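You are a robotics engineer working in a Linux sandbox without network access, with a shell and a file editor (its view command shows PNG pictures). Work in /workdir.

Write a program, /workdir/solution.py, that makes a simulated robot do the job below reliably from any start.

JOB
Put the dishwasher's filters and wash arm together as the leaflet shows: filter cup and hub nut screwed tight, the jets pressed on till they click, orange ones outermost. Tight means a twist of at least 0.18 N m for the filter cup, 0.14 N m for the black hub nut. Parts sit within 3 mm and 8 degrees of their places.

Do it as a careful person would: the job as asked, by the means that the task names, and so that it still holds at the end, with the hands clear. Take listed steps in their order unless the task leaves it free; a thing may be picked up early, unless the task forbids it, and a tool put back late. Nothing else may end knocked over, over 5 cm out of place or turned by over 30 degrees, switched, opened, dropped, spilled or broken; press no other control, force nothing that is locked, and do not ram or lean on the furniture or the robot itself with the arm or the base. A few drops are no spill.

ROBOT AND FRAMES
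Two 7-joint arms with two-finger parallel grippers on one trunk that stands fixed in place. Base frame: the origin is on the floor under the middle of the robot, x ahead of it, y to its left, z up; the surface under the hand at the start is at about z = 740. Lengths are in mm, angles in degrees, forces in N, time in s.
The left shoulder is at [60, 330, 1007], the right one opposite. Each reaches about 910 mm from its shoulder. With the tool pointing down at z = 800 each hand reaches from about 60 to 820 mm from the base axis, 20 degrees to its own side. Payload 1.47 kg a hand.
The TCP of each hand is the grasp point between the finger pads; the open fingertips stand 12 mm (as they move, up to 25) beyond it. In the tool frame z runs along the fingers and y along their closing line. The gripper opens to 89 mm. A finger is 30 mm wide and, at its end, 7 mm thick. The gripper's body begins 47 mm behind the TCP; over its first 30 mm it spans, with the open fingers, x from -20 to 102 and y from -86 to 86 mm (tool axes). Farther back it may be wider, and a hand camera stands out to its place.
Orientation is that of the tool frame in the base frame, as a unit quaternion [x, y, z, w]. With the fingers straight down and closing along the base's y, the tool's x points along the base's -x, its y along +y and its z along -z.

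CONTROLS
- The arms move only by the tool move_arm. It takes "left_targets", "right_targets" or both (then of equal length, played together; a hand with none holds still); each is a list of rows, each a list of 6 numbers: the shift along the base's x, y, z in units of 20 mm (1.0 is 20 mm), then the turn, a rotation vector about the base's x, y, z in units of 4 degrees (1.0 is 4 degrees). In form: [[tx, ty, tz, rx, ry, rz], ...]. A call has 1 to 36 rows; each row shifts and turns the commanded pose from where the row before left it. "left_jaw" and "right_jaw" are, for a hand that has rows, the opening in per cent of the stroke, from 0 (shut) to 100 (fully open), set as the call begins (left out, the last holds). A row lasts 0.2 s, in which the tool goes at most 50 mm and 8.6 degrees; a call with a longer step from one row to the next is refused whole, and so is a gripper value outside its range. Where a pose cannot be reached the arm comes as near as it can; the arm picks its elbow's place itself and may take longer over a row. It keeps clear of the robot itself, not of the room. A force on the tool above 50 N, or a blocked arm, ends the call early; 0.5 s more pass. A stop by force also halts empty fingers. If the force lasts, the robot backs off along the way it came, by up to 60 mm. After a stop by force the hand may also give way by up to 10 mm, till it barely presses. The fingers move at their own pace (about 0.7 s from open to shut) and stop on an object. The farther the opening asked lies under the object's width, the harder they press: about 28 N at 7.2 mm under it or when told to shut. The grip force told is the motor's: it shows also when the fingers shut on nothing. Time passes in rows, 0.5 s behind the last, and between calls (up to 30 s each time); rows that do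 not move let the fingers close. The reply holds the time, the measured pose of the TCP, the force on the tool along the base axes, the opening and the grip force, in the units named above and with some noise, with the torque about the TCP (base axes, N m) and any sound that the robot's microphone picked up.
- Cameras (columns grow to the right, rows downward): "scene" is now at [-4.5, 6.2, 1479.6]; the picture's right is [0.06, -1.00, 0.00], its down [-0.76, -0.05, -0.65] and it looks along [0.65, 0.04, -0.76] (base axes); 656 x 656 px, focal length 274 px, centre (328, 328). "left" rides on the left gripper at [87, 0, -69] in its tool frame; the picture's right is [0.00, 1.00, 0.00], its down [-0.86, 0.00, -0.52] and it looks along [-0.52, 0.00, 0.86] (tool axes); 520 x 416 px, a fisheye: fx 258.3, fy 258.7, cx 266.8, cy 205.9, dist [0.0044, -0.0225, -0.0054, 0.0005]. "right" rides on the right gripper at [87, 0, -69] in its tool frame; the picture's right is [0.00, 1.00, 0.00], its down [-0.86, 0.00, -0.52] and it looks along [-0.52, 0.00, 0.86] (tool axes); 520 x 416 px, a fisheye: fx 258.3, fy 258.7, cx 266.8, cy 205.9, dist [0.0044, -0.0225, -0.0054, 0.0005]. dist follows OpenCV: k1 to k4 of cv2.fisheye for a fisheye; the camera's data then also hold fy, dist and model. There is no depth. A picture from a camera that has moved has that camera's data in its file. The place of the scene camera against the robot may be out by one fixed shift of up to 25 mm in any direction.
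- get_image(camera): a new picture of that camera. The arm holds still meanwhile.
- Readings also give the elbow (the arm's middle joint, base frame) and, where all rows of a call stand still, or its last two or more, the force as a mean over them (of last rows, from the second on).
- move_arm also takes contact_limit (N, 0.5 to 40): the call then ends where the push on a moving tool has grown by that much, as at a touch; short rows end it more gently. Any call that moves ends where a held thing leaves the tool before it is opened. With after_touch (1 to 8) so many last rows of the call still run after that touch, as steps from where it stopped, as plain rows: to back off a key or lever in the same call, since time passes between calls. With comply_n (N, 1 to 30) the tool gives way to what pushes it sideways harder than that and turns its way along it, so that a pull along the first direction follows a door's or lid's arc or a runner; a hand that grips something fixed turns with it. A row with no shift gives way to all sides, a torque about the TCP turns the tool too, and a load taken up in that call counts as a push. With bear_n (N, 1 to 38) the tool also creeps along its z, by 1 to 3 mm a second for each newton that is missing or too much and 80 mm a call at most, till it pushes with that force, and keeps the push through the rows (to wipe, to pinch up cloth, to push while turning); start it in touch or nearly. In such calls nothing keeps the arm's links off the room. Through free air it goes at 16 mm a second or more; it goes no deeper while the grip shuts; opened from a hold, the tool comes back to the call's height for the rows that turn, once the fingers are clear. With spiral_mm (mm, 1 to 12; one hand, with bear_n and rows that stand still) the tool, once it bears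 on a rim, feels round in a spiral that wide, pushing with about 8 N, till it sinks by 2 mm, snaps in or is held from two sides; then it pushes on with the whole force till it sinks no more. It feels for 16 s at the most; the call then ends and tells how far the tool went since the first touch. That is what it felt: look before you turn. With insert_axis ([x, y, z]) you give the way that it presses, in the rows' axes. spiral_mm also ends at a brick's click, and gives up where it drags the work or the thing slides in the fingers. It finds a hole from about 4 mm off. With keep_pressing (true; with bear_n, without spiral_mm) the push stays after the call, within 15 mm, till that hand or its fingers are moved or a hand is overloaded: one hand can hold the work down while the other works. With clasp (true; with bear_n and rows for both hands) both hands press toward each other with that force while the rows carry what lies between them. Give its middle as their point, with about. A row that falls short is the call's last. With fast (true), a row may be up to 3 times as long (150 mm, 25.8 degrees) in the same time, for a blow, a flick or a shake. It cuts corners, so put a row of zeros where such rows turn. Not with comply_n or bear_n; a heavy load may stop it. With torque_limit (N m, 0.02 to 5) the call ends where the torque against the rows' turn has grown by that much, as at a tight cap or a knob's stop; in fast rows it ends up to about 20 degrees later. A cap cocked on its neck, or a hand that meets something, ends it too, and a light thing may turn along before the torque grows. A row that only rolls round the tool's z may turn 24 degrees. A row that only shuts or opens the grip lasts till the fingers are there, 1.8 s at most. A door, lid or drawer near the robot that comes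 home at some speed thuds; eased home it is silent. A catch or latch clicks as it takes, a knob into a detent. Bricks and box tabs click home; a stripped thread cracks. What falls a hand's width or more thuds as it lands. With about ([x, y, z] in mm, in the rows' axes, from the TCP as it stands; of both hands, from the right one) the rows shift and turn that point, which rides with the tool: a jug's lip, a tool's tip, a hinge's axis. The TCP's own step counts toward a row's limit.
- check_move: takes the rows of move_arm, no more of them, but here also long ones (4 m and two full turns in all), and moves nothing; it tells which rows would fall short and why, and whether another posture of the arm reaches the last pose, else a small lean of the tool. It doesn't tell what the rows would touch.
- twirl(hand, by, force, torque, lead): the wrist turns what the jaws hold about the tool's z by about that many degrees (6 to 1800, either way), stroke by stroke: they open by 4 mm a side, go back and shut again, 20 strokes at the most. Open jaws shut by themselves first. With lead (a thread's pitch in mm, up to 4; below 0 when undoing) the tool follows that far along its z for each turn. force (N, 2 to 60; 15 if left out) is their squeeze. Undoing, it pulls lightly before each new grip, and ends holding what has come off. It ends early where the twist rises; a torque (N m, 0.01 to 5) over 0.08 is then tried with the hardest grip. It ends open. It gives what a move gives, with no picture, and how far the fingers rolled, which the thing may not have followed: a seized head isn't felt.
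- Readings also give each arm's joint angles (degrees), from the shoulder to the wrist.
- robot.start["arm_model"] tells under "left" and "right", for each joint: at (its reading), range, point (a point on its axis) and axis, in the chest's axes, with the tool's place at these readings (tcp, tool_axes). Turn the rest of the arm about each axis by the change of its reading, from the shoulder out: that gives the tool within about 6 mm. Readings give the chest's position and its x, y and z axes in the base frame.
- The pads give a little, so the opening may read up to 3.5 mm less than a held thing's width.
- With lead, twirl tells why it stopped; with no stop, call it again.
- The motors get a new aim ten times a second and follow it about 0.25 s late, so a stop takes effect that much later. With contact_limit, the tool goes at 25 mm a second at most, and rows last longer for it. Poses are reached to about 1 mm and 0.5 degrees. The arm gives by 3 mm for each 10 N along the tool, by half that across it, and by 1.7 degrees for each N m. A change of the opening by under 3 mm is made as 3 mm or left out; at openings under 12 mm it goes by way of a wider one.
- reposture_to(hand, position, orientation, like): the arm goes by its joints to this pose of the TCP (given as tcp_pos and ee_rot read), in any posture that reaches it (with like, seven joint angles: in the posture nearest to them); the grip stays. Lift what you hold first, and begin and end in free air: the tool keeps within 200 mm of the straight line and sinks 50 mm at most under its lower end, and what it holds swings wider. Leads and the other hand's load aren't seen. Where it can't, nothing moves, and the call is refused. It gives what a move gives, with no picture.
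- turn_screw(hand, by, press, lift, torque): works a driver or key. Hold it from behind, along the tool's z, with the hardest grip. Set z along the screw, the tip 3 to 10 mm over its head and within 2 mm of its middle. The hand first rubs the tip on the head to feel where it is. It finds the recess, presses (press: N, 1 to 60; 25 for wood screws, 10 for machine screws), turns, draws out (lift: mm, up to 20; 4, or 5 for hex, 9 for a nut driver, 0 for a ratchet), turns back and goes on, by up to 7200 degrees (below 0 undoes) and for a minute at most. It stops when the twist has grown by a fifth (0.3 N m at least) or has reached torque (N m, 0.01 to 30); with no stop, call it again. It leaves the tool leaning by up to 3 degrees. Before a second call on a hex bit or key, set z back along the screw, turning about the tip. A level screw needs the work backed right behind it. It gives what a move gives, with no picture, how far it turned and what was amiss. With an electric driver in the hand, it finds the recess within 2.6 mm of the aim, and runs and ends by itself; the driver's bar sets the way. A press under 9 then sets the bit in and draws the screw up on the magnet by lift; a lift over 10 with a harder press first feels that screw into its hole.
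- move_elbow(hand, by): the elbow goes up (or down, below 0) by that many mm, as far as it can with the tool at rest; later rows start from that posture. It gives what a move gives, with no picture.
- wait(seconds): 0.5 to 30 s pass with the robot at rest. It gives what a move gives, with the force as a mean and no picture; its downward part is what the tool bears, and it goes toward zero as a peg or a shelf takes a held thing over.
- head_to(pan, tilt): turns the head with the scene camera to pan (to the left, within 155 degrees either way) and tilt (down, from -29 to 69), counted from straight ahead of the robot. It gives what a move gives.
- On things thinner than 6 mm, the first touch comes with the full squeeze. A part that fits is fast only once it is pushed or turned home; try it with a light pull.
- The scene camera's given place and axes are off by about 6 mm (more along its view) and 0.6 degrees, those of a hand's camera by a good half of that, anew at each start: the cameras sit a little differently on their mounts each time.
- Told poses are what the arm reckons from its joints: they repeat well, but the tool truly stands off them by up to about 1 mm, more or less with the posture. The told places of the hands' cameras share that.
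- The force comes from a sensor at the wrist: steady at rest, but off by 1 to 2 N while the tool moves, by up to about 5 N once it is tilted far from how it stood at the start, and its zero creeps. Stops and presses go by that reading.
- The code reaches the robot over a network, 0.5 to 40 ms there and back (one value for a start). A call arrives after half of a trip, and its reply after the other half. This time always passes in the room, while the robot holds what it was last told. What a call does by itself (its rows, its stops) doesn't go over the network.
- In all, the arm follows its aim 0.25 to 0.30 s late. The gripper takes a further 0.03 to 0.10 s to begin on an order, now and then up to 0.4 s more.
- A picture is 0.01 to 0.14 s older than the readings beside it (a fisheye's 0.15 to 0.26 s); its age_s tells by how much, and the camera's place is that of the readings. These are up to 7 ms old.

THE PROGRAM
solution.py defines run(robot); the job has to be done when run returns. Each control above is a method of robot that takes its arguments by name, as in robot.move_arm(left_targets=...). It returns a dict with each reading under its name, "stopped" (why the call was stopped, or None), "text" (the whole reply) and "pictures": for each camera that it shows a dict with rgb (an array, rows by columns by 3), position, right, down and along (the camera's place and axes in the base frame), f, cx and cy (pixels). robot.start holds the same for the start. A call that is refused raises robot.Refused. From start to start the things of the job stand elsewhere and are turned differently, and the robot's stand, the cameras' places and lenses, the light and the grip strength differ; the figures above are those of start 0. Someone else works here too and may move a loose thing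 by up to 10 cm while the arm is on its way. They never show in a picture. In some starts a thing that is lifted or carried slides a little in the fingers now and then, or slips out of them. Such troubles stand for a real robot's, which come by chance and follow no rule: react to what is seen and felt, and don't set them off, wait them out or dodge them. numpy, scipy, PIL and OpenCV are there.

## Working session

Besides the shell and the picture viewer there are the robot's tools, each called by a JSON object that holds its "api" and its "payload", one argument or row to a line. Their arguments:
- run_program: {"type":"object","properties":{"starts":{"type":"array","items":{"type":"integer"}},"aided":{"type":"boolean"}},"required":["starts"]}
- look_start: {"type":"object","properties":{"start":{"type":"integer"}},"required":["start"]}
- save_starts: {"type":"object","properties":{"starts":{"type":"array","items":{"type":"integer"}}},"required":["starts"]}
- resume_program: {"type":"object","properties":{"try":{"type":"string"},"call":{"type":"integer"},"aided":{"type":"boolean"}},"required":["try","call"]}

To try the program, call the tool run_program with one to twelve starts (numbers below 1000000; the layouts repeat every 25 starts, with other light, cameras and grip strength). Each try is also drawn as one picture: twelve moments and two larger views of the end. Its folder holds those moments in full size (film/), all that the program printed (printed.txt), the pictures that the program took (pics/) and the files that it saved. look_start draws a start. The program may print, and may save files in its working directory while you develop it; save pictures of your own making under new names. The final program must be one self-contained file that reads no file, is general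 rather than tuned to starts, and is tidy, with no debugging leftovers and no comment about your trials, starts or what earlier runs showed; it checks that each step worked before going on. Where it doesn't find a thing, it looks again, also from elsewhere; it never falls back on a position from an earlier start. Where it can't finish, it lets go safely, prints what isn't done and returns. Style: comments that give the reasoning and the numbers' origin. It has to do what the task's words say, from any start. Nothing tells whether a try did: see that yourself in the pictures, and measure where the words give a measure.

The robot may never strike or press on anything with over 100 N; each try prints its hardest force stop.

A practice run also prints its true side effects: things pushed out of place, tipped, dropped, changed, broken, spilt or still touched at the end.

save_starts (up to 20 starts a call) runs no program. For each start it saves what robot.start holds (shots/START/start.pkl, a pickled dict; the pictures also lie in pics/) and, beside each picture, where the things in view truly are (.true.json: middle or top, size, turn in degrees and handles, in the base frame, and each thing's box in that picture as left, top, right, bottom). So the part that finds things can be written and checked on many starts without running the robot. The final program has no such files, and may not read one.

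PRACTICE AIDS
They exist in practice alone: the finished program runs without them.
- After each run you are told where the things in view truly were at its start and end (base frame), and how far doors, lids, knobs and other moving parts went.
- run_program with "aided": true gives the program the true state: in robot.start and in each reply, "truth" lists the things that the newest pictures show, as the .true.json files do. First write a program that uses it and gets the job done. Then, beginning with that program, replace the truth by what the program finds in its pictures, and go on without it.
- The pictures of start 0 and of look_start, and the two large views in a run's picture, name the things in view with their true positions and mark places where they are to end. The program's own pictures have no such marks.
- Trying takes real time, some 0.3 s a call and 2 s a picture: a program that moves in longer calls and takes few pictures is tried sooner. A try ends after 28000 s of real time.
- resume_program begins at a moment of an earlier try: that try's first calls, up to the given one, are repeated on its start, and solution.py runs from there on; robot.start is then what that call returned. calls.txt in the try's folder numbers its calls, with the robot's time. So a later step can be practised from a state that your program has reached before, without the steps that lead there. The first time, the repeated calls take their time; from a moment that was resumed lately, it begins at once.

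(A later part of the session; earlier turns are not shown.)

```bash
cd /workdir && cat src/f_job.py && cat dev/hooks.py
```

```text
# ---------------------------------------------------------------- the job

LOOSE_PARTS = [SCREEN, WASH_ARM, CUP, STRAINER, RING, YELLOW_JET, YELLOW_JET, ORANGE_JET, ORANGE_JET, NUT]
# Places on the sump: x, then the height of the part's foot as it passes over the rim or the
# spindle, where it comes to rest when set on, and where it ends.
Seat = collections.namedtuple("Seat", "x over rest end")
SEATS = {SCREEN: Seat(0, 112, 40, 40), CUP: Seat(WELL, 42.2, 18.2, 14), STRAINER: Seat(WELL, 54, 40, 40),
         RING: Seat(SPINDLE, 112, 74, 74), WASH_ARM: Seat(SPINDLE, 112, 82.7, 82.7),
         NUT: Seat(SPINDLE, 112, 110.9, 98.5)}
# The pitch of each thread, and the twist to tighten to: the task's least with a margin.
THREADS = {CUP: (4, 0.18 + 0.12), NUT: (2, 0.14 + 0.10)}


class Job:
    def __init__(self, robot):
        self.hands = [Hand(robot, name, self.obstacles) for name in ("left", "right")]
        self.sump = self.leaflet = None
        self.loose, self.mounted = [], []
        self.fence = np.zeros((0, 3))
        self.table = None  # its near right and far left corner

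    def things(self, without=()):
        return [t for t in [self.leaflet, self.sump, *self.mounted, *self.loose] if t and t not in without]

    def obstacles(self, without=()):
        return np.vstack([self.fence] + [apply(t.T, t.kind.skin) for t in self.things(without)])

    def use(self, hand):
        """Take the other hand out of this one's way."""
        for other in self.hands:
            if other is not hand:
                other.fly(other.rest)
        return hand

    # ---- finding things

    def sweep(self, shift=0):
        """Pictures of the whole table from 290 mm above it, where nothing is in the way."""
        views = []
        for hand, (outer, inner) in zip(self.hands, ((420, 120), (-350, -90))):
            self.use(hand).jaws(88.8)
            for x, y in ((400, outer), (640, outer), (640, inner), (400, inner)):
                views += hand.look_round((x - shift, y + shift), 1030, (30 + shift, 150 + shift, 270 + shift))
        return views

    def get_bearings(self):
        """Learn the table, the leaflet and the cameras, then find the parts."""
        views = self.sweep()
        middle = at_height(np.mgrid[380:700:10, -350:420:10].reshape(2, -1).T, TABLE)
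        for hand in self.hands:
            hand.camera.table = np.median(np.vstack([
                view.pick(view.shades(), view.project(middle[view.is_open(middle)]))
                for view in views if view.camera is hand.camera]), 0)
        patches = ndimage.label(ndimage.binary_opening(plan_view(views, TABLE, ["table"])[0] > 0.5, iterations=4))[0]
        cells = np.argwhere(patches == np.bincount(patches[patches > 0]).argmax())
        self.table = np.array([(XS[i], YS[j]) for i, j in (cells.min(0), cells.max(0))])
        # A wall may stand close beside the table.
        self.fence = np.array(list(itertools.product(range(90, 1100, 25), self.table[:, 1] + [-45, 45],
                                                     range(740, 1200, 25))))
        self.leaflet = next((Thing(LEAFLET, T) for T in candidates(LEAFLET, views, LEAFLET.colours)), None)
        for kind in [SUMP] + LOOSE_PARTS:  # by colour alone, which is good enough to calibrate by
            self.loose += [Thing(kind, T) for T in candidates(kind, views, kind.colours, self.things())[:1]]
        for hand in reversed(self.hands):
            large = [t.T[:3, 3] for t in self.loose if t.kind.radius > 30] or [np.array([500, 0])]
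            spot = min(large, key=hand.arm.stretch)
            views += self.use(hand).look_round(spot, 950, (30, 120, 210, 300))
            views += hand.look_round(spot, 890, (60, 150, 240, 330))
            share = fit(self.loose, [view for view in views if view.camera is hand.camera], [5, 5, 0, 0, 0, 5], camera=hand.camera)
            note("calibrated", hand.name, share, step_between(np.eye(4), hand.camera.mount))  #DBG
        self.loose = []
        self.take_stock(views)

    def take_stock(self, views):
        """Find the sump and all parts that are not on it yet; look again if one is missing."""
        wanted = list(LOOSE_PARTS)
        for thing in self.mounted:
            wanted.remove(thing.kind)
        self.loose = []
        for again in (True, False):
            self.find_sump(views)
            for kind in list(wanted):
                thing = find(kind, views, self.things())
                if thing:
                    self.loose.append(thing)
                    wanted.remove(kind)
            if not (again and (wanted or not self.sump)):
                break
            views = views + self.sweep(45)
        note("stock", [(t.kind.name, where(t.T)) for t in self.things()], "missing", [k.name for k in wanted])  #DBG

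    def find_sump(self, views):
        colours = SUMP.colours + [colour for thing in self.mounted for colour in thing.kind.colours]
        for T in candidates(SUMP, views, colours, self.things([self.sump] + self.mounted))[:3]:
            tries = [self.carried_to(T @ pose(yaw=yaw)) for yaw in (0, 180)]
            mark = min(1, len(self.mounted))  # the screen if it is on, else the sump
            shares = [fit([unit[mark]], views, ON_TABLE, others=unit[mark + 1:]) for unit in tries]
            if max(shares) > GOOD_FIT:
                T = tries[np.argmax(shares)][mark].T
                self.put_sump(T @ inv(self.mounted[0].T) @ self.sump.T if mark else T)
                return
        raise Trouble("the sump is nowhere to be seen")

    def carried_to(self, T):
        """The sump and what is on it, as they would be with the sump at T."""
        return [Thing(SUMP, T)] + [Thing(t.kind, T @ inv(self.sump.T) @ t.T) for t in self.mounted]

    def put_sump(self, T):
        self.sump = self.sump or Thing(SUMP, T)
        for thing, moved in zip([self.sump] + self.mounted, self.carried_to(T)):
            thing.T = moved.T

    def measure(self, thing, views, slack=ON_TABLE):
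        """Where the views show this thing, if it is still near its known place."""
        seen = Thing(thing.kind, thing.T)
        share = fit([seen], views, slack, others=self.things([thing]))
        note("  measure", thing.kind.name, len(views), share, where(seen.T), "change", step_between(thing.T, seen.T))  #DBG
        if share < GOOD_FIT:
            raise Lost(f"the {thing.kind.name} is not where it was")
        return seen.T

    def measure_sump(self, views):
        """The screen, once it is on, has the clearer outline; the spindle then corrects for its play."""
        if not self.mounted:
            return self.measure(self.sump, views)
        screen = self.mounted[0]
        sump, *unit = self.carried_to(self.measure(screen, views) @ inv(screen.T) @ self.sump.T)
        share = fit([sump], views, [0.5, 0.5, 0.2, 0, 0, 0.2], (2, 2), unit)
        note("  sump", share, where(sump.T), "spindle", apply(sump.T, [SPINDLE, 0, 0]), "screen", step_between(np.eye(4), inv(sump.T) @ unit[0].T))  #DBG
        return sump.T

    def locate_sump(self, hand):
        views = self.use(hand).look_round(apply(self.sump.T, [SPINDLE, 0, 0]), 900)
        self.put_sump(self.measure_sump(views))
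        return views

    def locate(self, hand, thing):
        hold = HOLDS[thing.kind]
        views = self.use(hand).look_round(apply(thing.T, [hold.x, 0, 0]), TABLE + hold.top + 65)
        if thing.kind is STRAINER:  # its bar shows only from close by
            thing.T = best_turn(STRAINER, thing.T, views)[1].T
        thing.T = self.measure(thing, views)

    # ---- taking and setting down

    def take(self, thing, grasp):
        hand, hold = grasp.hand, grasp.hold
        hand.jaws(hold.width + OPENING)
        hand.fly(raised(grasp.T, APPROACH))
        for height in (12, 4, 0):  # in stages: the joints stick by 0.5 mm, and each stage mends that
            if hand.glide(raised(grasp.T, height), contact_limit=5):
                raise Trouble(f"the fingers met something on their way to the {thing.kind.name}")
        if apart(self.measure(thing, [hand.look()], [5, 5, 0, 0, 0, 2]), thing.T) > 1.5:
            raise Trouble(f"the {thing.kind.name} has been moved")
        hand.jaws(0)
        hand.feel()
        if abs(hand.width - hold.width) > 3.5:
            raise Trouble(f"the fingers closed to {hand.width:.0f} mm on the {thing.kind.name}")
        # The jaws have drawn the part into their middle and turned it square to them.
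        ahead = apply(inv(hand.pose), grasp.T[:3, 3]) * [1, 0, 1]
        hand.held, hand.grip, hand.came_from = thing, inv(thing.T) @ grasp.T @ pose(*-ahead), hand.pose
        thing.T = hand.pose @ inv(hand.grip)
        note("  taken", thing.kind.name, "width", hand.width, "off", ahead)  #DBG
        self.measure(thing, [hand.look()], [3, 3, 0, 0, 0, 3])  #DBG
        hand.glide(raised(hand.pose, APPROACH), stride=8)

    def let_go(self, hand, rise=APPROACH):
        hand.held = None
        hand.jaws(hand.width + OPENING)
        hand.glide(raised(hand.pose, rise), stride=10)

    def set_down(self, hand, T):
        """Put the held thing on the table, with the tool at T."""
        hand.fly(raised(T, APPROACH))
        hand.glide(raised(T, -4), stride=3, contact_limit=4)
        thing = hand.held
        thing.T = pose(*thing.T[:2, 3], TABLE, yaw_of(thing.T))
        self.let_go(hand)

    def spots(self, thing, margin):
        """Free places on the table for this thing, the nearest first."""
        points = self.obstacles([thing])
        low, high = self.table + [[thing.kind.radius + 30], [-thing.kind.radius - 30]]
        places = np.mgrid[max(low[0], 260):720:20, low[1]:high[1]:20].reshape(2, -1).T
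        yaws = sorted(range(-180, 180, 30), key=abs)
        for x, y in sorted(places, key=lambda place: norm(place - thing.T[:2, 3])):
            for yaw in yaws:
                T = pose(x, y, TABLE, yaw_of(thing.T) + yaw)
                if gap(points, T, thing.kind.boxes) > margin:
                    yield T

    def shift(self, thing, suits):
        """Move a thing to the nearest free place that suits."""
        points = self.obstacles([thing])
        self.locate(any_grasp(self.hands, thing, points).hand, thing)
        grasp = any_grasp(self.hands, thing, points)
        grip = inv(thing.T) @ grasp.T
        for T in self.spots(thing, 25):
            if suits(T) and strain(grasp.hand, T @ grip, grasp.hold.width + OPENING, points) < 1.5:
                note("shift", thing.kind.name, grasp.hand.name, where(thing.T), "to", where(T), "lean", 180 - tilt_of(grasp.T))  #DBG
                self.use(grasp.hand)
                self.take(thing, grasp)
                self.set_down(grasp.hand, T @ grasp.hand.grip)
                return
        raise Trouble(f"there is no free place for the {thing.kind.name}")

    # ---- the steps

    def handy(self, T):
        """Whether the unit can be built with the sump at T."""
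        work = apply(T, [(SPINDLE + INNER_PEG, 0, 0), (WELL, 0, 0), (SPINDLE - OUTER_PEG, 0, 0)])
        # Beyond 650 mm the arm is too soft for pressing.
        if not any(all(300 < hand.arm.stretch(point) < 650 for point in work) for hand in self.hands):
            return False
        hub = T @ pose(SPINDLE)
        walls = self.obstacles(self.loose + [self.sump])
        if norm(walls[walls[:, 2] > TABLE + 70, :2] - hub[:2, 3], axis=1).min() < WASH_ARM.radius + 25:
            return False
        # The nut and the jets have to be taken from beside the mounted wash arm.
        late = np.array([t.T[:3, 3] for t in self.loose if t.kind in (NUT, YELLOW_JET, ORANGE_JET)]).reshape(-1, 3)
        return gap(late, hub, WASH_ARM.boxes) > 40

    def ready_sump(self):
        if not self.handy(self.sump.T):
            self.shift(self.sump, self.handy)

    def plan(self, thing, T, seat, over):
        """The best way to take a thing from T to a seat: its cost, the grasp, the tool's turn there."""
        points, hold, plans = self.obstacles([thing]), HOLDS[thing.kind], []
        for hand in self.hands:
            # The screen has to be held the same way round at both ends; the others are symmetric.
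            for turns in ([0], [180]) if thing.kind is SCREEN else [turns_of(thing.kind)]:
                cost, turn = min((strain(hand, tool_at(seat, hold, turn), hold.width + OPENING, points, over + 20), turn)
                                 for turn in turns)
                if cost < math.inf:
                    grasp = best_grasp(hand, thing.kind, T, points, turns)
                    plans.append((grasp.cost + 2 * cost, grasp, turn))
        if not plans:
            raise Trouble(f"neither hand reaches the seat of the {thing.kind.name}")
        return min(plans, key=lambda plan: plan[0])

    def fetch(self, kind, seat, over):
        """Take up a part of this kind for a seat, which has to be approached from `over` above."""
        spares = [thing for thing in self.loose if thing.kind is kind]
        if not spares:
            raise Lost(f"no {kind.name} is to be seen")
        thing = min(spares, key=lambda t: self.plan(t, t.T, seat, over)[0])
        if kind is STRAINER:
            self.locate(min(self.hands, key=lambda h: h.arm.stretch(thing.T[:3, 3])), thing)
        if self.plan(thing, thing.T, seat, over)[0] == math.inf:
            able = [hand for hand in self.hands if hand.arm.stretch(seat[:3, 3]) < 700]
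            self.shift(thing, lambda T: any(330 < hand.arm.stretch(apply(T, [HOLDS[kind].x, 0, 0])) < 660 for hand in able)
                       and self.plan(thing, T, seat, over)[1].cost < 1.5)
        _, grasp, turn = self.plan(thing, thing.T, seat, over)
        note("fetch", kind.name, grasp.hand.name, "turn", turn)  #DBG
        self.locate_unit(grasp.hand)
        self.locate(grasp.hand, thing)
        grasp = best_grasp(grasp.hand, kind, thing.T, self.obstacles([thing]), [turn] if kind is SCREEN else None)
        if grasp.cost == math.inf:
            raise Trouble(f"the {kind.name} lies too far for the {grasp.hand.name} hand")
        thing.T = thing.T @ pose(yaw=yaw_of(grasp.T) - yaw_of(thing.T) - turn)  # held as the seat asks
        self.take(thing, grasp)
        return grasp.hand, thing

    def hover(self, hand, seat, base):
        """Bring the held part just over its seat, and see that it has not slid nor its base moved."""
        goal, thing = seat @ hand.grip, hand.held
        hand.fly(raised(goal, 24))
        for height in (12, 6):
            if hand.glide(raised(goal, height), contact_limit=4):
                raise Trouble(f"the {thing.kind.name} touched too early")
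        views, hold, seen = [hand.look()], HOLDS[thing.kind], Thing(thing.kind, thing.T)
        share = fit([seen], views, [2, 2, 2, 3, 3, 2])
        slid = step_between(*(T @ pose(hold.x, 0, hold.tips) for T in (thing.T, seen.T)))
        note("  inhand", thing.kind.name, share, slid[:3] @ hand.pose[:3, :3], slid[3:] @ hand.pose[:3, :3])  #DBG
        if share < GOOD_FIT or norm(slid[:3]) > 1.5 or norm(slid[3:]) > 5:
            raise Trouble(f"the {thing.kind.name} has slid in the fingers")
        if apart(self.measure(base, views, [5, 5, 0, 0, 0, 2]), base.T) > 1.5:
            raise Trouble(f"the {base.kind.name} has moved")

    def mount(self, kind):
        """Set a part on the sump, and screw it tight if it has a thread."""
        seat = SEATS[kind]
        hand, thing = self.fetch(kind, self.sump.T @ pose(seat.x, 0, seat.end), seat.over - seat.end)
        rest = self.sump.T @ pose(seat.x, 0, seat.rest)
        self.hover(hand, raised(rest, seat.over - seat.rest), (self.mounted + [self.sump])[0])
        goal = rest @ hand.grip
        for height in [*np.arange(seat.over - seat.rest + 2, 2, -12), -3]:
            if hand.glide(raised(goal, height), stride=3, contact_limit=4):
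                break
        short = hand.pose[2, 3] - goal[2, 3]
        note("  seated", kind.name, "short", short, "off", step_between(goal, hand.pose), "F", hand.read("ft_force"))  #DBG
        if short > 2:
            hand.glide(raised(goal, seat.over - seat.rest + 24), stride=5)
            raise Trouble(f"the {kind.name} stopped {short:.0f} mm above its seat")
        self.loose.remove(thing)
        self.mounted.append(thing)
        if kind in THREADS:
            self.screw(hand, thing)
        thing.T = self.sump.T @ pose(seat.x, 0, seat.end)
        self.let_go(hand)
        views = self.locate_sump(hand)
        thing.T = self.measure(thing, views, [2, 2, 2, 2, 2, 3])

    def screw(self, hand, thing):
        """Turn the held part clockwise, stroke by stroke, till it is tight."""
        seat, (pitch, tight) = SEATS[thing.kind], THREADS[thing.kind]
        opening = HOLDS[thing.kind].width + 9
        start, turned = hand.pose, 0
        ahead, back = free_turning(hand, raised(start, seat.end - seat.rest), opening, self.obstacles([thing]))
        expected = (seat.rest - seat.end) / pitch * 360
        note("  screw range", ahead, back)  #DBG
        hand.held, roll = None, 0
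        while turned < expected + 360:
            stride = 15 if turned + ahead - roll < expected - 180 else 4
            count = min(36, math.ceil((ahead - roll) / stride))
            if count:
                turn, before = min(stride, (ahead - roll) / count), hand.pose
                stopped = hand.move([[0, 0, -pitch * turn / 360, 0, 0, -turn]] * count, torque_limit=0.08)
                gone = (yaw_of(before) - yaw_of(hand.pose) + 10) % 360 - 10
                turned, roll = turned + gone, roll + gone
                note("  stroke", round(turned), hand.pose[:3, 3] - start[:3, 3], hand.read("ft_force"), hand.read("ft_torque"), stopped)  #DBG
                if stopped:
                    break
            if roll > ahead - 3:
                hand.jaws(opening)
                count = math.ceil((roll + back) / 22)
                mend = (raised(start, -pitch * turned / 360)[:3, 3] - hand.pose[:3, 3]) / count
                hand.move([[*mend, 0, 0, (roll + back) / count]] * count)
                hand.jaws(0)
                roll = -back
        for _ in range(4):
            hand.bear(15)
        for _ in range(30):
            twist = hand.bear(15, -0.7)[5]
            note("  tighten", twist, hand.read("ft_force"), hand.pose[:3, 3] - start[:3, 3], yaw_of(hand.pose))  #DBG
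            if twist >= tight:
                break
        for _ in range(4):
            hand.bear(0)

    def locate_unit(self, hand):
        views = self.locate_sump(hand)
        for thing in self.mounted:
            if thing.kind is WASH_ARM:
                thing.T = self.measure(thing, views, [1, 1, 1, 1, 1, 10])
        return views

    def wash_arm(self):
        return next(thing for thing in self.mounted if thing.kind is WASH_ARM)

    def line_up(self, end):
        """Turn the wash arm along the sump, with this end (1 or -1 on its x) over the well."""
        arm, hold = self.wash_arm(), HOLDS[WASH_ARM]
        points = self.obstacles([arm])
        hand = min(self.hands, key=lambda h: h.arm.stretch(arm.T[:3, 3]))
        for _ in range(4):
            turn = wrap(yaw_of(self.sump.T) + (180 if end > 0 else 0) - yaw_of(arm.T))
            if abs(turn) < 3:
                return
            turn = -abs(turn) if abs(turn) > 150 and turn < 0 else turn - 360 if turn > 150 else turn
            options = []
            for way in (0, 180):
                T = tool_at(arm.T, hold, way)
                if strain(hand, T, hold.width + OPENING, points) < math.inf:
                    ahead, back = free_turning(hand, T, hold.width + OPENING, points)
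                    options.append((float(np.clip(turn, -ahead, back)), T))
            if not options:
                raise Trouble("the hand cannot take the wash arm's hub")
            turn, T = max(options, key=lambda option: abs(option[0]))
            self.use(hand).jaws(hold.width + OPENING)
            hand.fly(raised(T, APPROACH))
            for height in (12, 4, 0):
                if hand.glide(raised(T, height), contact_limit=5):
                    raise Trouble("the fingers met something on their way to the hub")
            hand.jaws(0)
            count = math.ceil(abs(turn) / 10)
            hand.move([[0, 0, 0, 0, 0, turn / count]] * count)
            spun = pose(*arm.T[:3, 3]) @ pose(yaw=yaw_of(hand.pose) - yaw_of(T)) @ pose(*-arm.T[:3, 3])
            for thing in self.mounted:
                if thing.kind in (WASH_ARM, YELLOW_JET, ORANGE_JET):
                    thing.T = spun @ thing.T
            self.let_go(hand)
            self.locate_unit(hand)

    def press_jet(self, kind, x):
        """Press a jet onto the wash arm's peg at x."""
        arm = self.wash_arm()
        hand, thing = self.fetch(kind, arm.T @ pose(x, 0, 14), 9)
        seat = arm.T @ pose(x, 0, 14)
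        self.hover(hand, raised(seat, 9), arm)
        checkpoint(self, f"press{x:.0f}", hand)  #DBG
        self.push_home(hand, x)
        self.loose.remove(thing)
        self.mounted.append(thing)
        thing.T = seat
        self.let_go(hand)
        views = self.locate_unit(hand)
        self.measure(thing, views, [2, 2, 3, 5, 5, 0])

    def push_home(self, hand, x):
        arm = self.wash_arm()
        goal, hub = arm.T @ pose(x, 0, 14) @ hand.grip, arm.T @ pose(z=7)
        for height in (12, 10, 8.5):
            hand.glide(raised(goal, height), contact_limit=4)
        hand.heard = []
        for tilt in np.arange(1, 8, 1):
            T = hub @ pose(pitch=np.sign(x) * tilt) @ inv(hub) @ raised(goal, 7.5)
            hand.glide(T)
            force = hand.feel()
            note("  rock", tilt, force, step_between(T, hand.pose))  #DBG
            if force[2] > 2.5:
                break
        for force in range(6, 34, 2):
            note("  press", force, hand.bear(force), step_between(T, hand.pose))  #DBG
            if "snap" in "".join(hand.heard):
                break
        for _ in range(4):
            hand.bear(0)

    def persist(self, step, *arguments):
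        """Carry out a step; where it goes wrong, free the hands, look again and repeat it."""
        lost = False
        for _ in range(4):
            try:
                self.free_hands()
                if lost:
                    self.take_stock(self.sweep())
                return step(*arguments)
            except Trouble as trouble:
                print(f"Trying again: {trouble}.")
                note("TROUBLE", trouble)  #DBG
                lost = isinstance(trouble, Lost)
        raise Trouble("it went wrong too often")

    def free_hands(self):
        for hand in self.hands:
            if hand.held:
                self.set_down(hand, hand.came_from)
            elif hand.room(hand.pose, hand.width, self.obstacles()) < 20:
                self.let_go(hand, 45)

    def run(self):
        self.get_bearings()
        self.persist(self.ready_sump)
        for kind in (SCREEN, CUP, STRAINER, RING, WASH_ARM, NUT):
            checkpoint(self, kind.name)  #DBG
            self.persist(self.mount, kind)
        self.jets()

    def jets(self):
        checkpoint(self, "jets")  #DBG
        self.persist(self.line_up, -1)
        for kind, x in ((YELLOW_JET, INNER_PEG), (YELLOW_JET, -INNER_PEG), (ORANGE_JET, -OUTER_PEG), (ORANGE_JET, OUTER_PEG)):
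            if kind is ORANGE_JET:
                self.persist(self.line_up, np.sign(x))
            self.persist(self.press_jet, kind, x)


def run(robot):
    job = Job(robot)
    try:
        job.run()
    except Trouble as trouble:
        print(f"Not done: {trouble}.")


import pickle, time
np.set_printoptions(suppress=True, linewidth=220, precision=2)
_log = open('log.txt', 'w'); _trace = open('trace.txt', 'w'); _state = dict(t=0, n=0, pics=[])
def _fmt(a):
    if isinstance(a, (float, np.floating)): return f'{a:.2f}'
    return str(a)
def note(*a):
    line = f"{_state['t']:6.1f} " + ' '.join(map(_fmt, a))
    for f in (_log, _trace): print(line, file=f, flush=True)
def where(T): return f'({T[0,3]:.1f},{T[1,3]:.1f},{T[2,3]:.1f};{yaw_of(T):.1f})'
def trace(hand, control, arguments):
    r = hand.reading; _state['t'] = r['t']
    a = {k: (np.round(np.sum(v, 0) * [20, 20, 20, 4, 4, 4], 1).tolist() if k.endswith('targets') else v) for k, v in arguments.items() if k not in ('hand', 'like', 'orientation', 'position')}
    print(f"{r['t']:6.1f}   > {hand.name[0]} {control[:4]} {list(a.values())} {where(hand.pose)} F{hand.read('ft_force').tolist()} T{hand.read('ft_torque').tolist()} w{hand.width} {(r['stopped'] or '')[:70]} {r.get('heard') or ''}", file=_trace, flush=True)
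    if r.get('heard'): note('HEARD', r['heard'])
def keep(hand, picture):
    _state['n'] += 1
    print(f"         pic {_state['n']}", file=_trace)
    pickle.dump(dict(hand=hand.name, pic=picture, T=hand.pose, width=hand.width, mount=hand.camera.mount, table=hand.camera.table, held=hand.held and (hand.held.kind.name, hand.held.T), t=_state['t']), open(f"v{_state['n']:03d}.pkl", 'wb'))
_KINDS = {k.name: k for k in [SUMP, LEAFLET] + LOOSE_PARTS}
def checkpoint(job, name, hand=None):
    note('CHECKPOINT', name)
    pack = lambda ts: [(t.kind.name, t.T) for t in ts]
    pickle.dump(dict(fixed=pack([job.sump, job.leaflet]), loose=pack(job.loose), mounted=pack(job.mounted), fence=job.fence, table=job.table,
        cams=[(h.camera.mount, h.camera.table) for h in job.hands], model=job.hands[0].robot.start['arm_model'], t=_state['t'], hand=hand and (job.hands.index(hand), job.loose.index(hand.held), hand.grip, hand.came_from)), open(f"cp_{name.split()[-1]}.pkl", 'wb'))
def restore(robot, path):
    d = pickle.load(open(path, 'rb')); robot.start['arm_model'] = d['model']; job = Job(robot)
    un = lambda ts: [Thing(_KINDS[n], T) for n, T in ts]
    job.sump, job.leaflet = un(d['fixed']); job.loose = un(d['loose']); job.mounted = un(d['mounted']); job.fence = d['fence']; job.table = d['table']
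    for h, (m, t) in zip(job.hands, d['cams']): h.camera.mount = m; h.camera.table = t
    if d['hand']:
        h = job.active = job.hands[d['hand'][0]]; h.held = job.loose[d['hand'][1]]; h.grip, h.came_from = d['hand'][2:]
    return job
```

{"api": "run_program", "payload": {
  "starts": [8]
}}

```text
start 8: the program crashed; ended at 288 s after 221 calls; force stops 0; side effects: none; picture: runs/023_start8/film.png
truly, at the start (base frame, mm): dishwasher sump middle [469.0, -7.0, 796.0], turned 143.0 degrees; steel filter screen middle [489.0, 233.0, 750.0], turned -106.0 degrees; blue strainer middle [655.0, 44.0, 754.0], turned 30.0 degrees; green bearing ring middle [752.0, 309.0, 744.0], turned -174.0 degrees; white wash arm middle [633.0, -201.0, 751.0], turned -88.0 degrees; filter cup middle [576.0, 366.0, 760.0], turned 111.0 degrees; black hub nut middle [715.0, -183.0, 749.0], turned -39.0 degrees; yellow jet middle [550.0, -320.0, 747.0], turned 55.0 degrees; yellow jet middle [449.0, -183.0, 747.0], turned 86.0 degrees; orange jet middle [340.0, -204.0, 747.0], turned 9.0 degrees; orange jet middle [552.0, -160.0, 747.0], turned 130.0 degrees
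truly, at the end (base frame, mm): dishwasher sump middle [469.0, -7.0, 796.0], turned 144.0 degrees; steel filter screen middle [479.0, -13.0, 790.0], turned 144.0 degrees; blue strainer middle [655.0, 44.0, 754.0], turned 30.0 degrees; white wash arm middle [633.0, -201.0, 751.0], turned -88.0 degrees; filter cup middle [509.0, -36.0, 778.0], turned -136.0 degrees; black hub nut middle [715.0, -183.0, 749.0], turned -39.0 degrees; yellow jet middle [550.0, -320.0, 747.0], turned 55.0 degrees; yellow jet middle [449.0, -183.0, 747.0], turned 86.0 degrees; orange jet middle [340.0, -204.0, 747.0], turned 9.0 degrees; orange jet middle [552.0, -160.0, 747.0], turned 130.0 degrees; leaflet middle [865.0, 46.0, 873.0], turned -90.0 degrees
solution.py:1068: RuntimeWarning: divide by zero encountered in divide
  mend = (raised(start, -pitch * turned / 360)[:3, 3] - hand.pose[:3, 3]) / count
solution.py:1068: RuntimeWarning: invalid value encountered in divide
  mend = (raised(start, -pitch * turned / 360)[:3, 3] - hand.pose[:3, 3]) / count
Traceback (most recent call last):
  File "solution.py", line 1203, in run
    job.run()
    ~~~~~~~^^
  File "solution.py", line 1188, in run
    self.persist(self.mount, kind)
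    ~~~~~~~~~~~~^^^^^^^^^^^^^^^^^^
  File "solution.py", line 1169, in persist
    return step(*arguments)
  File "solution.py", line 1039, in mount
    self.screw(hand, thing)
    ~~~~~~~~~~^^^^^^^^^^^^^
  File "solution.py", line 1069, in screw
    hand.move([[*mend, 0, 0, (roll + back) / count]] * count)
                             ~~~~~~~~~~~~~~^~~~~~~
ZeroDivisionError: division by zero
```

```bash
cd /workdir/runs/023_start8 && cat log.txt | cut -c1-260 && tail -30 trace.txt | cut -c1-220; tail -5 calls.txt | cut -c1-200
```

```text
 131.7 calibrated right 0.82 [ 0.65  1.34 -2.71 -0.08  0.31  0.39]
 161.1 calibrated left 0.68 [ 0.78  0.19  6.04 -0.41  0.17 -0.23]
 161.1 stock [('leaflet', '(768.0,46.0,740.0;0.0)'), ('sump', '(478.9,-14.6,739.7;143.3)'), ('screen', '(489.1,233.7,740.0;-105.9)'), ('wash arm', '(633.8,-202.1,740.2;92.0)'), ('filter cup', '(575.8,366.3,739.9;-11.8)'), ('strainer', '(655.6,43.2,739.3;29.7)'
 161.1 CHECKPOINT screen
 161.1 fetch screen left turn 0
 182.7   measure sump 3 0.90 (478.7,-13.7,739.8;143.4) change [-0.13  0.87  0.19  0.   -0.    0.18]
 193.6   measure screen 3 0.90 (488.9,233.6,740.1;-106.0) change [-0.18 -0.09  0.15 -0.   -0.   -0.07]
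 203.8   measure screen 1 0.92 (489.1,233.2,740.1;-106.0) change [ 0.17 -0.43  0.   -0.   -0.    0.04]
 206.5   taken screen width 36.00 off [-0.06 -0.    0.91]
 207.5   measure screen 1 0.89 (489.6,233.6,740.5;-105.5) change [-0.2   0.01 -0.   -0.    0.    0.58]
 216.4   inhand screen 0.76 [ 0.02  0.24 -0.29] [ 0.08 -0.51 -0.57]
 216.4   measure sump 1 0.84 (478.4,-13.6,739.8;143.4) change [-0.28  0.09  0.   -0.   -0.   -0.01]
 226.8   seated screen short 0.09 off [ 0.04  0.29  0.09 -0.07 -0.22  0.09] F [ 0.1 -0.2  2.4]
 243.3   measure screen 3 1.00 (479.0,-12.9,780.4;144.0) change [ 0.27  0.76  0.56 -0.    0.    0.52]
 243.3   sump 0.64 (478.7,-13.6,740.3;143.9) spindle [466.53  -4.77 740.32] screen [ 0.11 -0.75 40.08  0.   -0.    0.05]
 243.3   measure screen 3 0.99 (479.0,-12.9,780.7;144.0) change [ 0.37  0.67  0.34 -0.18  0.33  0.08]
 243.3 CHECKPOINT filter cup
 243.3 fetch filter cup left turn 45
 253.1   measure screen 3 0.97 (479.1,-13.1,780.7;144.1) change [ 0.04 -0.11  0.04 -0.   -0.    0.09]
 253.1   sump 0.60 (478.6,-13.8,740.3;144.0) spindle [466.45  -4.94 740.33] screen [ 0.03 -0.86 40.38  0.34 -0.16  0.11]
 264.4   measure filter cup 3 0.83 (575.9,366.2,739.8;-13.7) change [ 0.03 -0.09 -0.02 -0.    0.   -1.87]
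 270.5   measure filter cup 1 0.73 (575.7,366.4,739.8;31.3) change [-0.16  0.19 -0.   -0.    0.    0.01]
 273.1   taken filter cup width 47.50 off [-0.58 -0.   -0.69]
 274.1   measure filter cup 1 0.79 (575.5,366.2,739.8;31.4) change [-0.28 -0.24 -0.   -0.    0.    0.04]
 282.3   inhand filter cup 0.84 [ 0.35  0.13 -0.21] [0.22 1.   0.01]
 282.3   measure screen 1 0.94 (479.0,-12.9,780.7;144.1) change [ 0.03  0.24 -0.   -0.   -0.    0.01]
 287.4   seated filter cup short -0.39 off [ 0.12  0.14 -0.39  0.11  0.01 -0.14] F [ 1.  -0.2 -0.4]
 287.4   screw range 0 0
 264.4   measure filter cup 3 0.83 (575.9,366.2,739.8;-13.7) change [ 0.03 -0.09 -0.02 -0.    0.   -1.87]
 265.4   > l move [[0.0, 0.0, 0.0, 0.0, 0.0, 0.0], 66.44144144144144] (576.1,366.6,845.1;64.2) F[0.3, 0.1, -0.6] T[-0.01, 0.06, 0.0] w59.3  
 266.5   > l repo [] (575.7,366.6,822.7;76.4) F[0.0, -0.1, -0.2] T[0.01, 0.02, 0.0] w59.3  
 267.8   > l move [5, [0.2, -0.4, -17.5, -0.0, -0.3, -0.0]] (576.5,365.7,805.6;76.4) F[0.2, -0.3, -0.5] T[0.06, 0.04, 0.0] w59.3  
 268.7   > l move [5, [-0.6, 0.5, -8.4, 0.0, 0.3, -0.0]] (575.5,366.8,797.9;76.4) F[0.8, -0.2, -0.1] T[0.04, 0.12, 0.0] w59.3  
 269.4   > l move [5, [0.4, -0.6, -4.7, 0.0, -0.0, -0.0]] (575.4,365.5,792.0;76.4) F[0.0, 0.0, -0.5] T[0.0, 0.02, 0.0] w59.3  
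 270.5   > l wait [0.5] (575.6,365.7,792.4;76.4) F[-0.1, 0.0, -0.3] T[0.02, 0.0, 0.0] w59.3  
         pic 59
 270.5   measure filter cup 1 0.73 (575.7,366.4,739.8;31.3) change [-0.16  0.19 -0.   -0.    0.    0.01]
 272.1   > l move [[0.0, 0.0, 0.0, 0.0, 0.0, 0.0], 0.0] (575.6,365.7,792.5;76.4) F[-0.2, -0.1, -0.3] T[0.02, 0.0, 0.0] w47.5  
 273.1   > l wait [0.5] (575.6,365.7,792.5;76.4) F[-0.1, 0.1, -0.2] T[0.0, 0.01, 0.0] w47.5  
 273.1   taken filter cup width 47.50 off [-0.58 -0.   -0.69]
 274.1   > l wait [0.5] (575.6,365.7,792.5;76.4) F[0.0, 0.1, -0.2] T[0.01, 0.02, -0.01] w47.5  
         pic 60
 274.1   measure filter cup 1 0.79 (575.5,366.2,739.8;31.4) change [-0.28 -0.24 -0.   -0.    0.    0.04]
 275.5   > l move [[0.0, 0.0, 30.0, 0.0, 0.0, 0.0]] (575.9,365.6,822.7;76.4) F[0.3, 0.0, -0.9] T[0.01, 0.07, 0.0] w47.5  
 279.4   > l repo [] (508.6,-36.1,859.0;-171.1) F[0.3, -0.1, -0.5] T[0.02, 0.06, 0.0] w47.5  
 280.4   > l move [4, [0.5, 0.7, -11.8, 0.0, 0.0, 0.0]] (509.6,-34.7,847.8;-171.2) F[0.1, 0.1, -1.0] T[-0.02, 0.02, 0.0] w47.5  
 281.3   > l move [4, [-0.5, -0.7, -6.6, 0.0, 0.0, 0.1]] (508.6,-35.8,840.5;-171.2) F[0.8, -0.2, -0.6] T[0.03, 0.13, 0.0] w47.5  
 282.3   > l wait [0.5] (508.8,-35.7,840.9;-171.2) F[0.7, -0.2, -0.5] T[0.03, 0.12, 0.01] w47.5  
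         pic 61
 282.3   inhand filter cup 0.84 [ 0.35  0.13 -0.21] [0.22 1.   0.01]
 282.3   measure screen 1 0.94 (479.0,-12.9,780.7;144.1) change [ 0.03  0.24 -0.   -0.   -0.    0.01]
 283.3   > l move [4, [0.3, 0.3, -3.7, 0.0, 0.0, 0.1]] (509.8,-35.3,837.1;-170.6) F[0.3, -0.1, -0.4] T[0.01, 0.07, 0.01] w47.5  
 284.7   > l move [4, [-0.7, -0.1, -11.9, 0.0, 0.0, -0.4]] (508.8,-35.8,825.4;-171.2) F[0.8, 0.1, -0.5] T[-0.01, 0.14, 0.0] w47.5  
 286.3   > l move [4, [0.3, 0.4, -12.2, -0.1, -0.0, 0.1]] (509.0,-35.0,813.3;-171.2) F[0.4, 0.1, -0.7] T[-0.01, 0.08, -0.01] w47.5  
 287.4   > l move [4, [0.1, -0.4, -5.1, 0.0, 0.0, 0.1]] (509.2,-35.3,810.8;-171.2) F[1.0, -0.2, -0.4] T[0.02, 0.08, 0.0] w47.5 stopped in row 2 (left hand): the force on the tool changed by as much 
 287.4   seated filter cup short -0.39 off [ 0.12  0.14 -0.39  0.11  0.01 -0.14] F [ 1.  -0.2 -0.4]
 287.4   screw range 0 0
 288.4   > l move [[0.0, 0.0, 0.0, 0.0, 0.0, 0.0], 63.06306306306306] (509.2,-35.2,810.7;-171.2) F[0.6, 0.2, -0.5] T[-0.02, 0.1, 0.0] w56.9  
217 283.3 s move_arm
218 284.7 s move_arm
219 286.3 s move_arm
220 287.4 s move_arm
221 288.4 s move_arm
```

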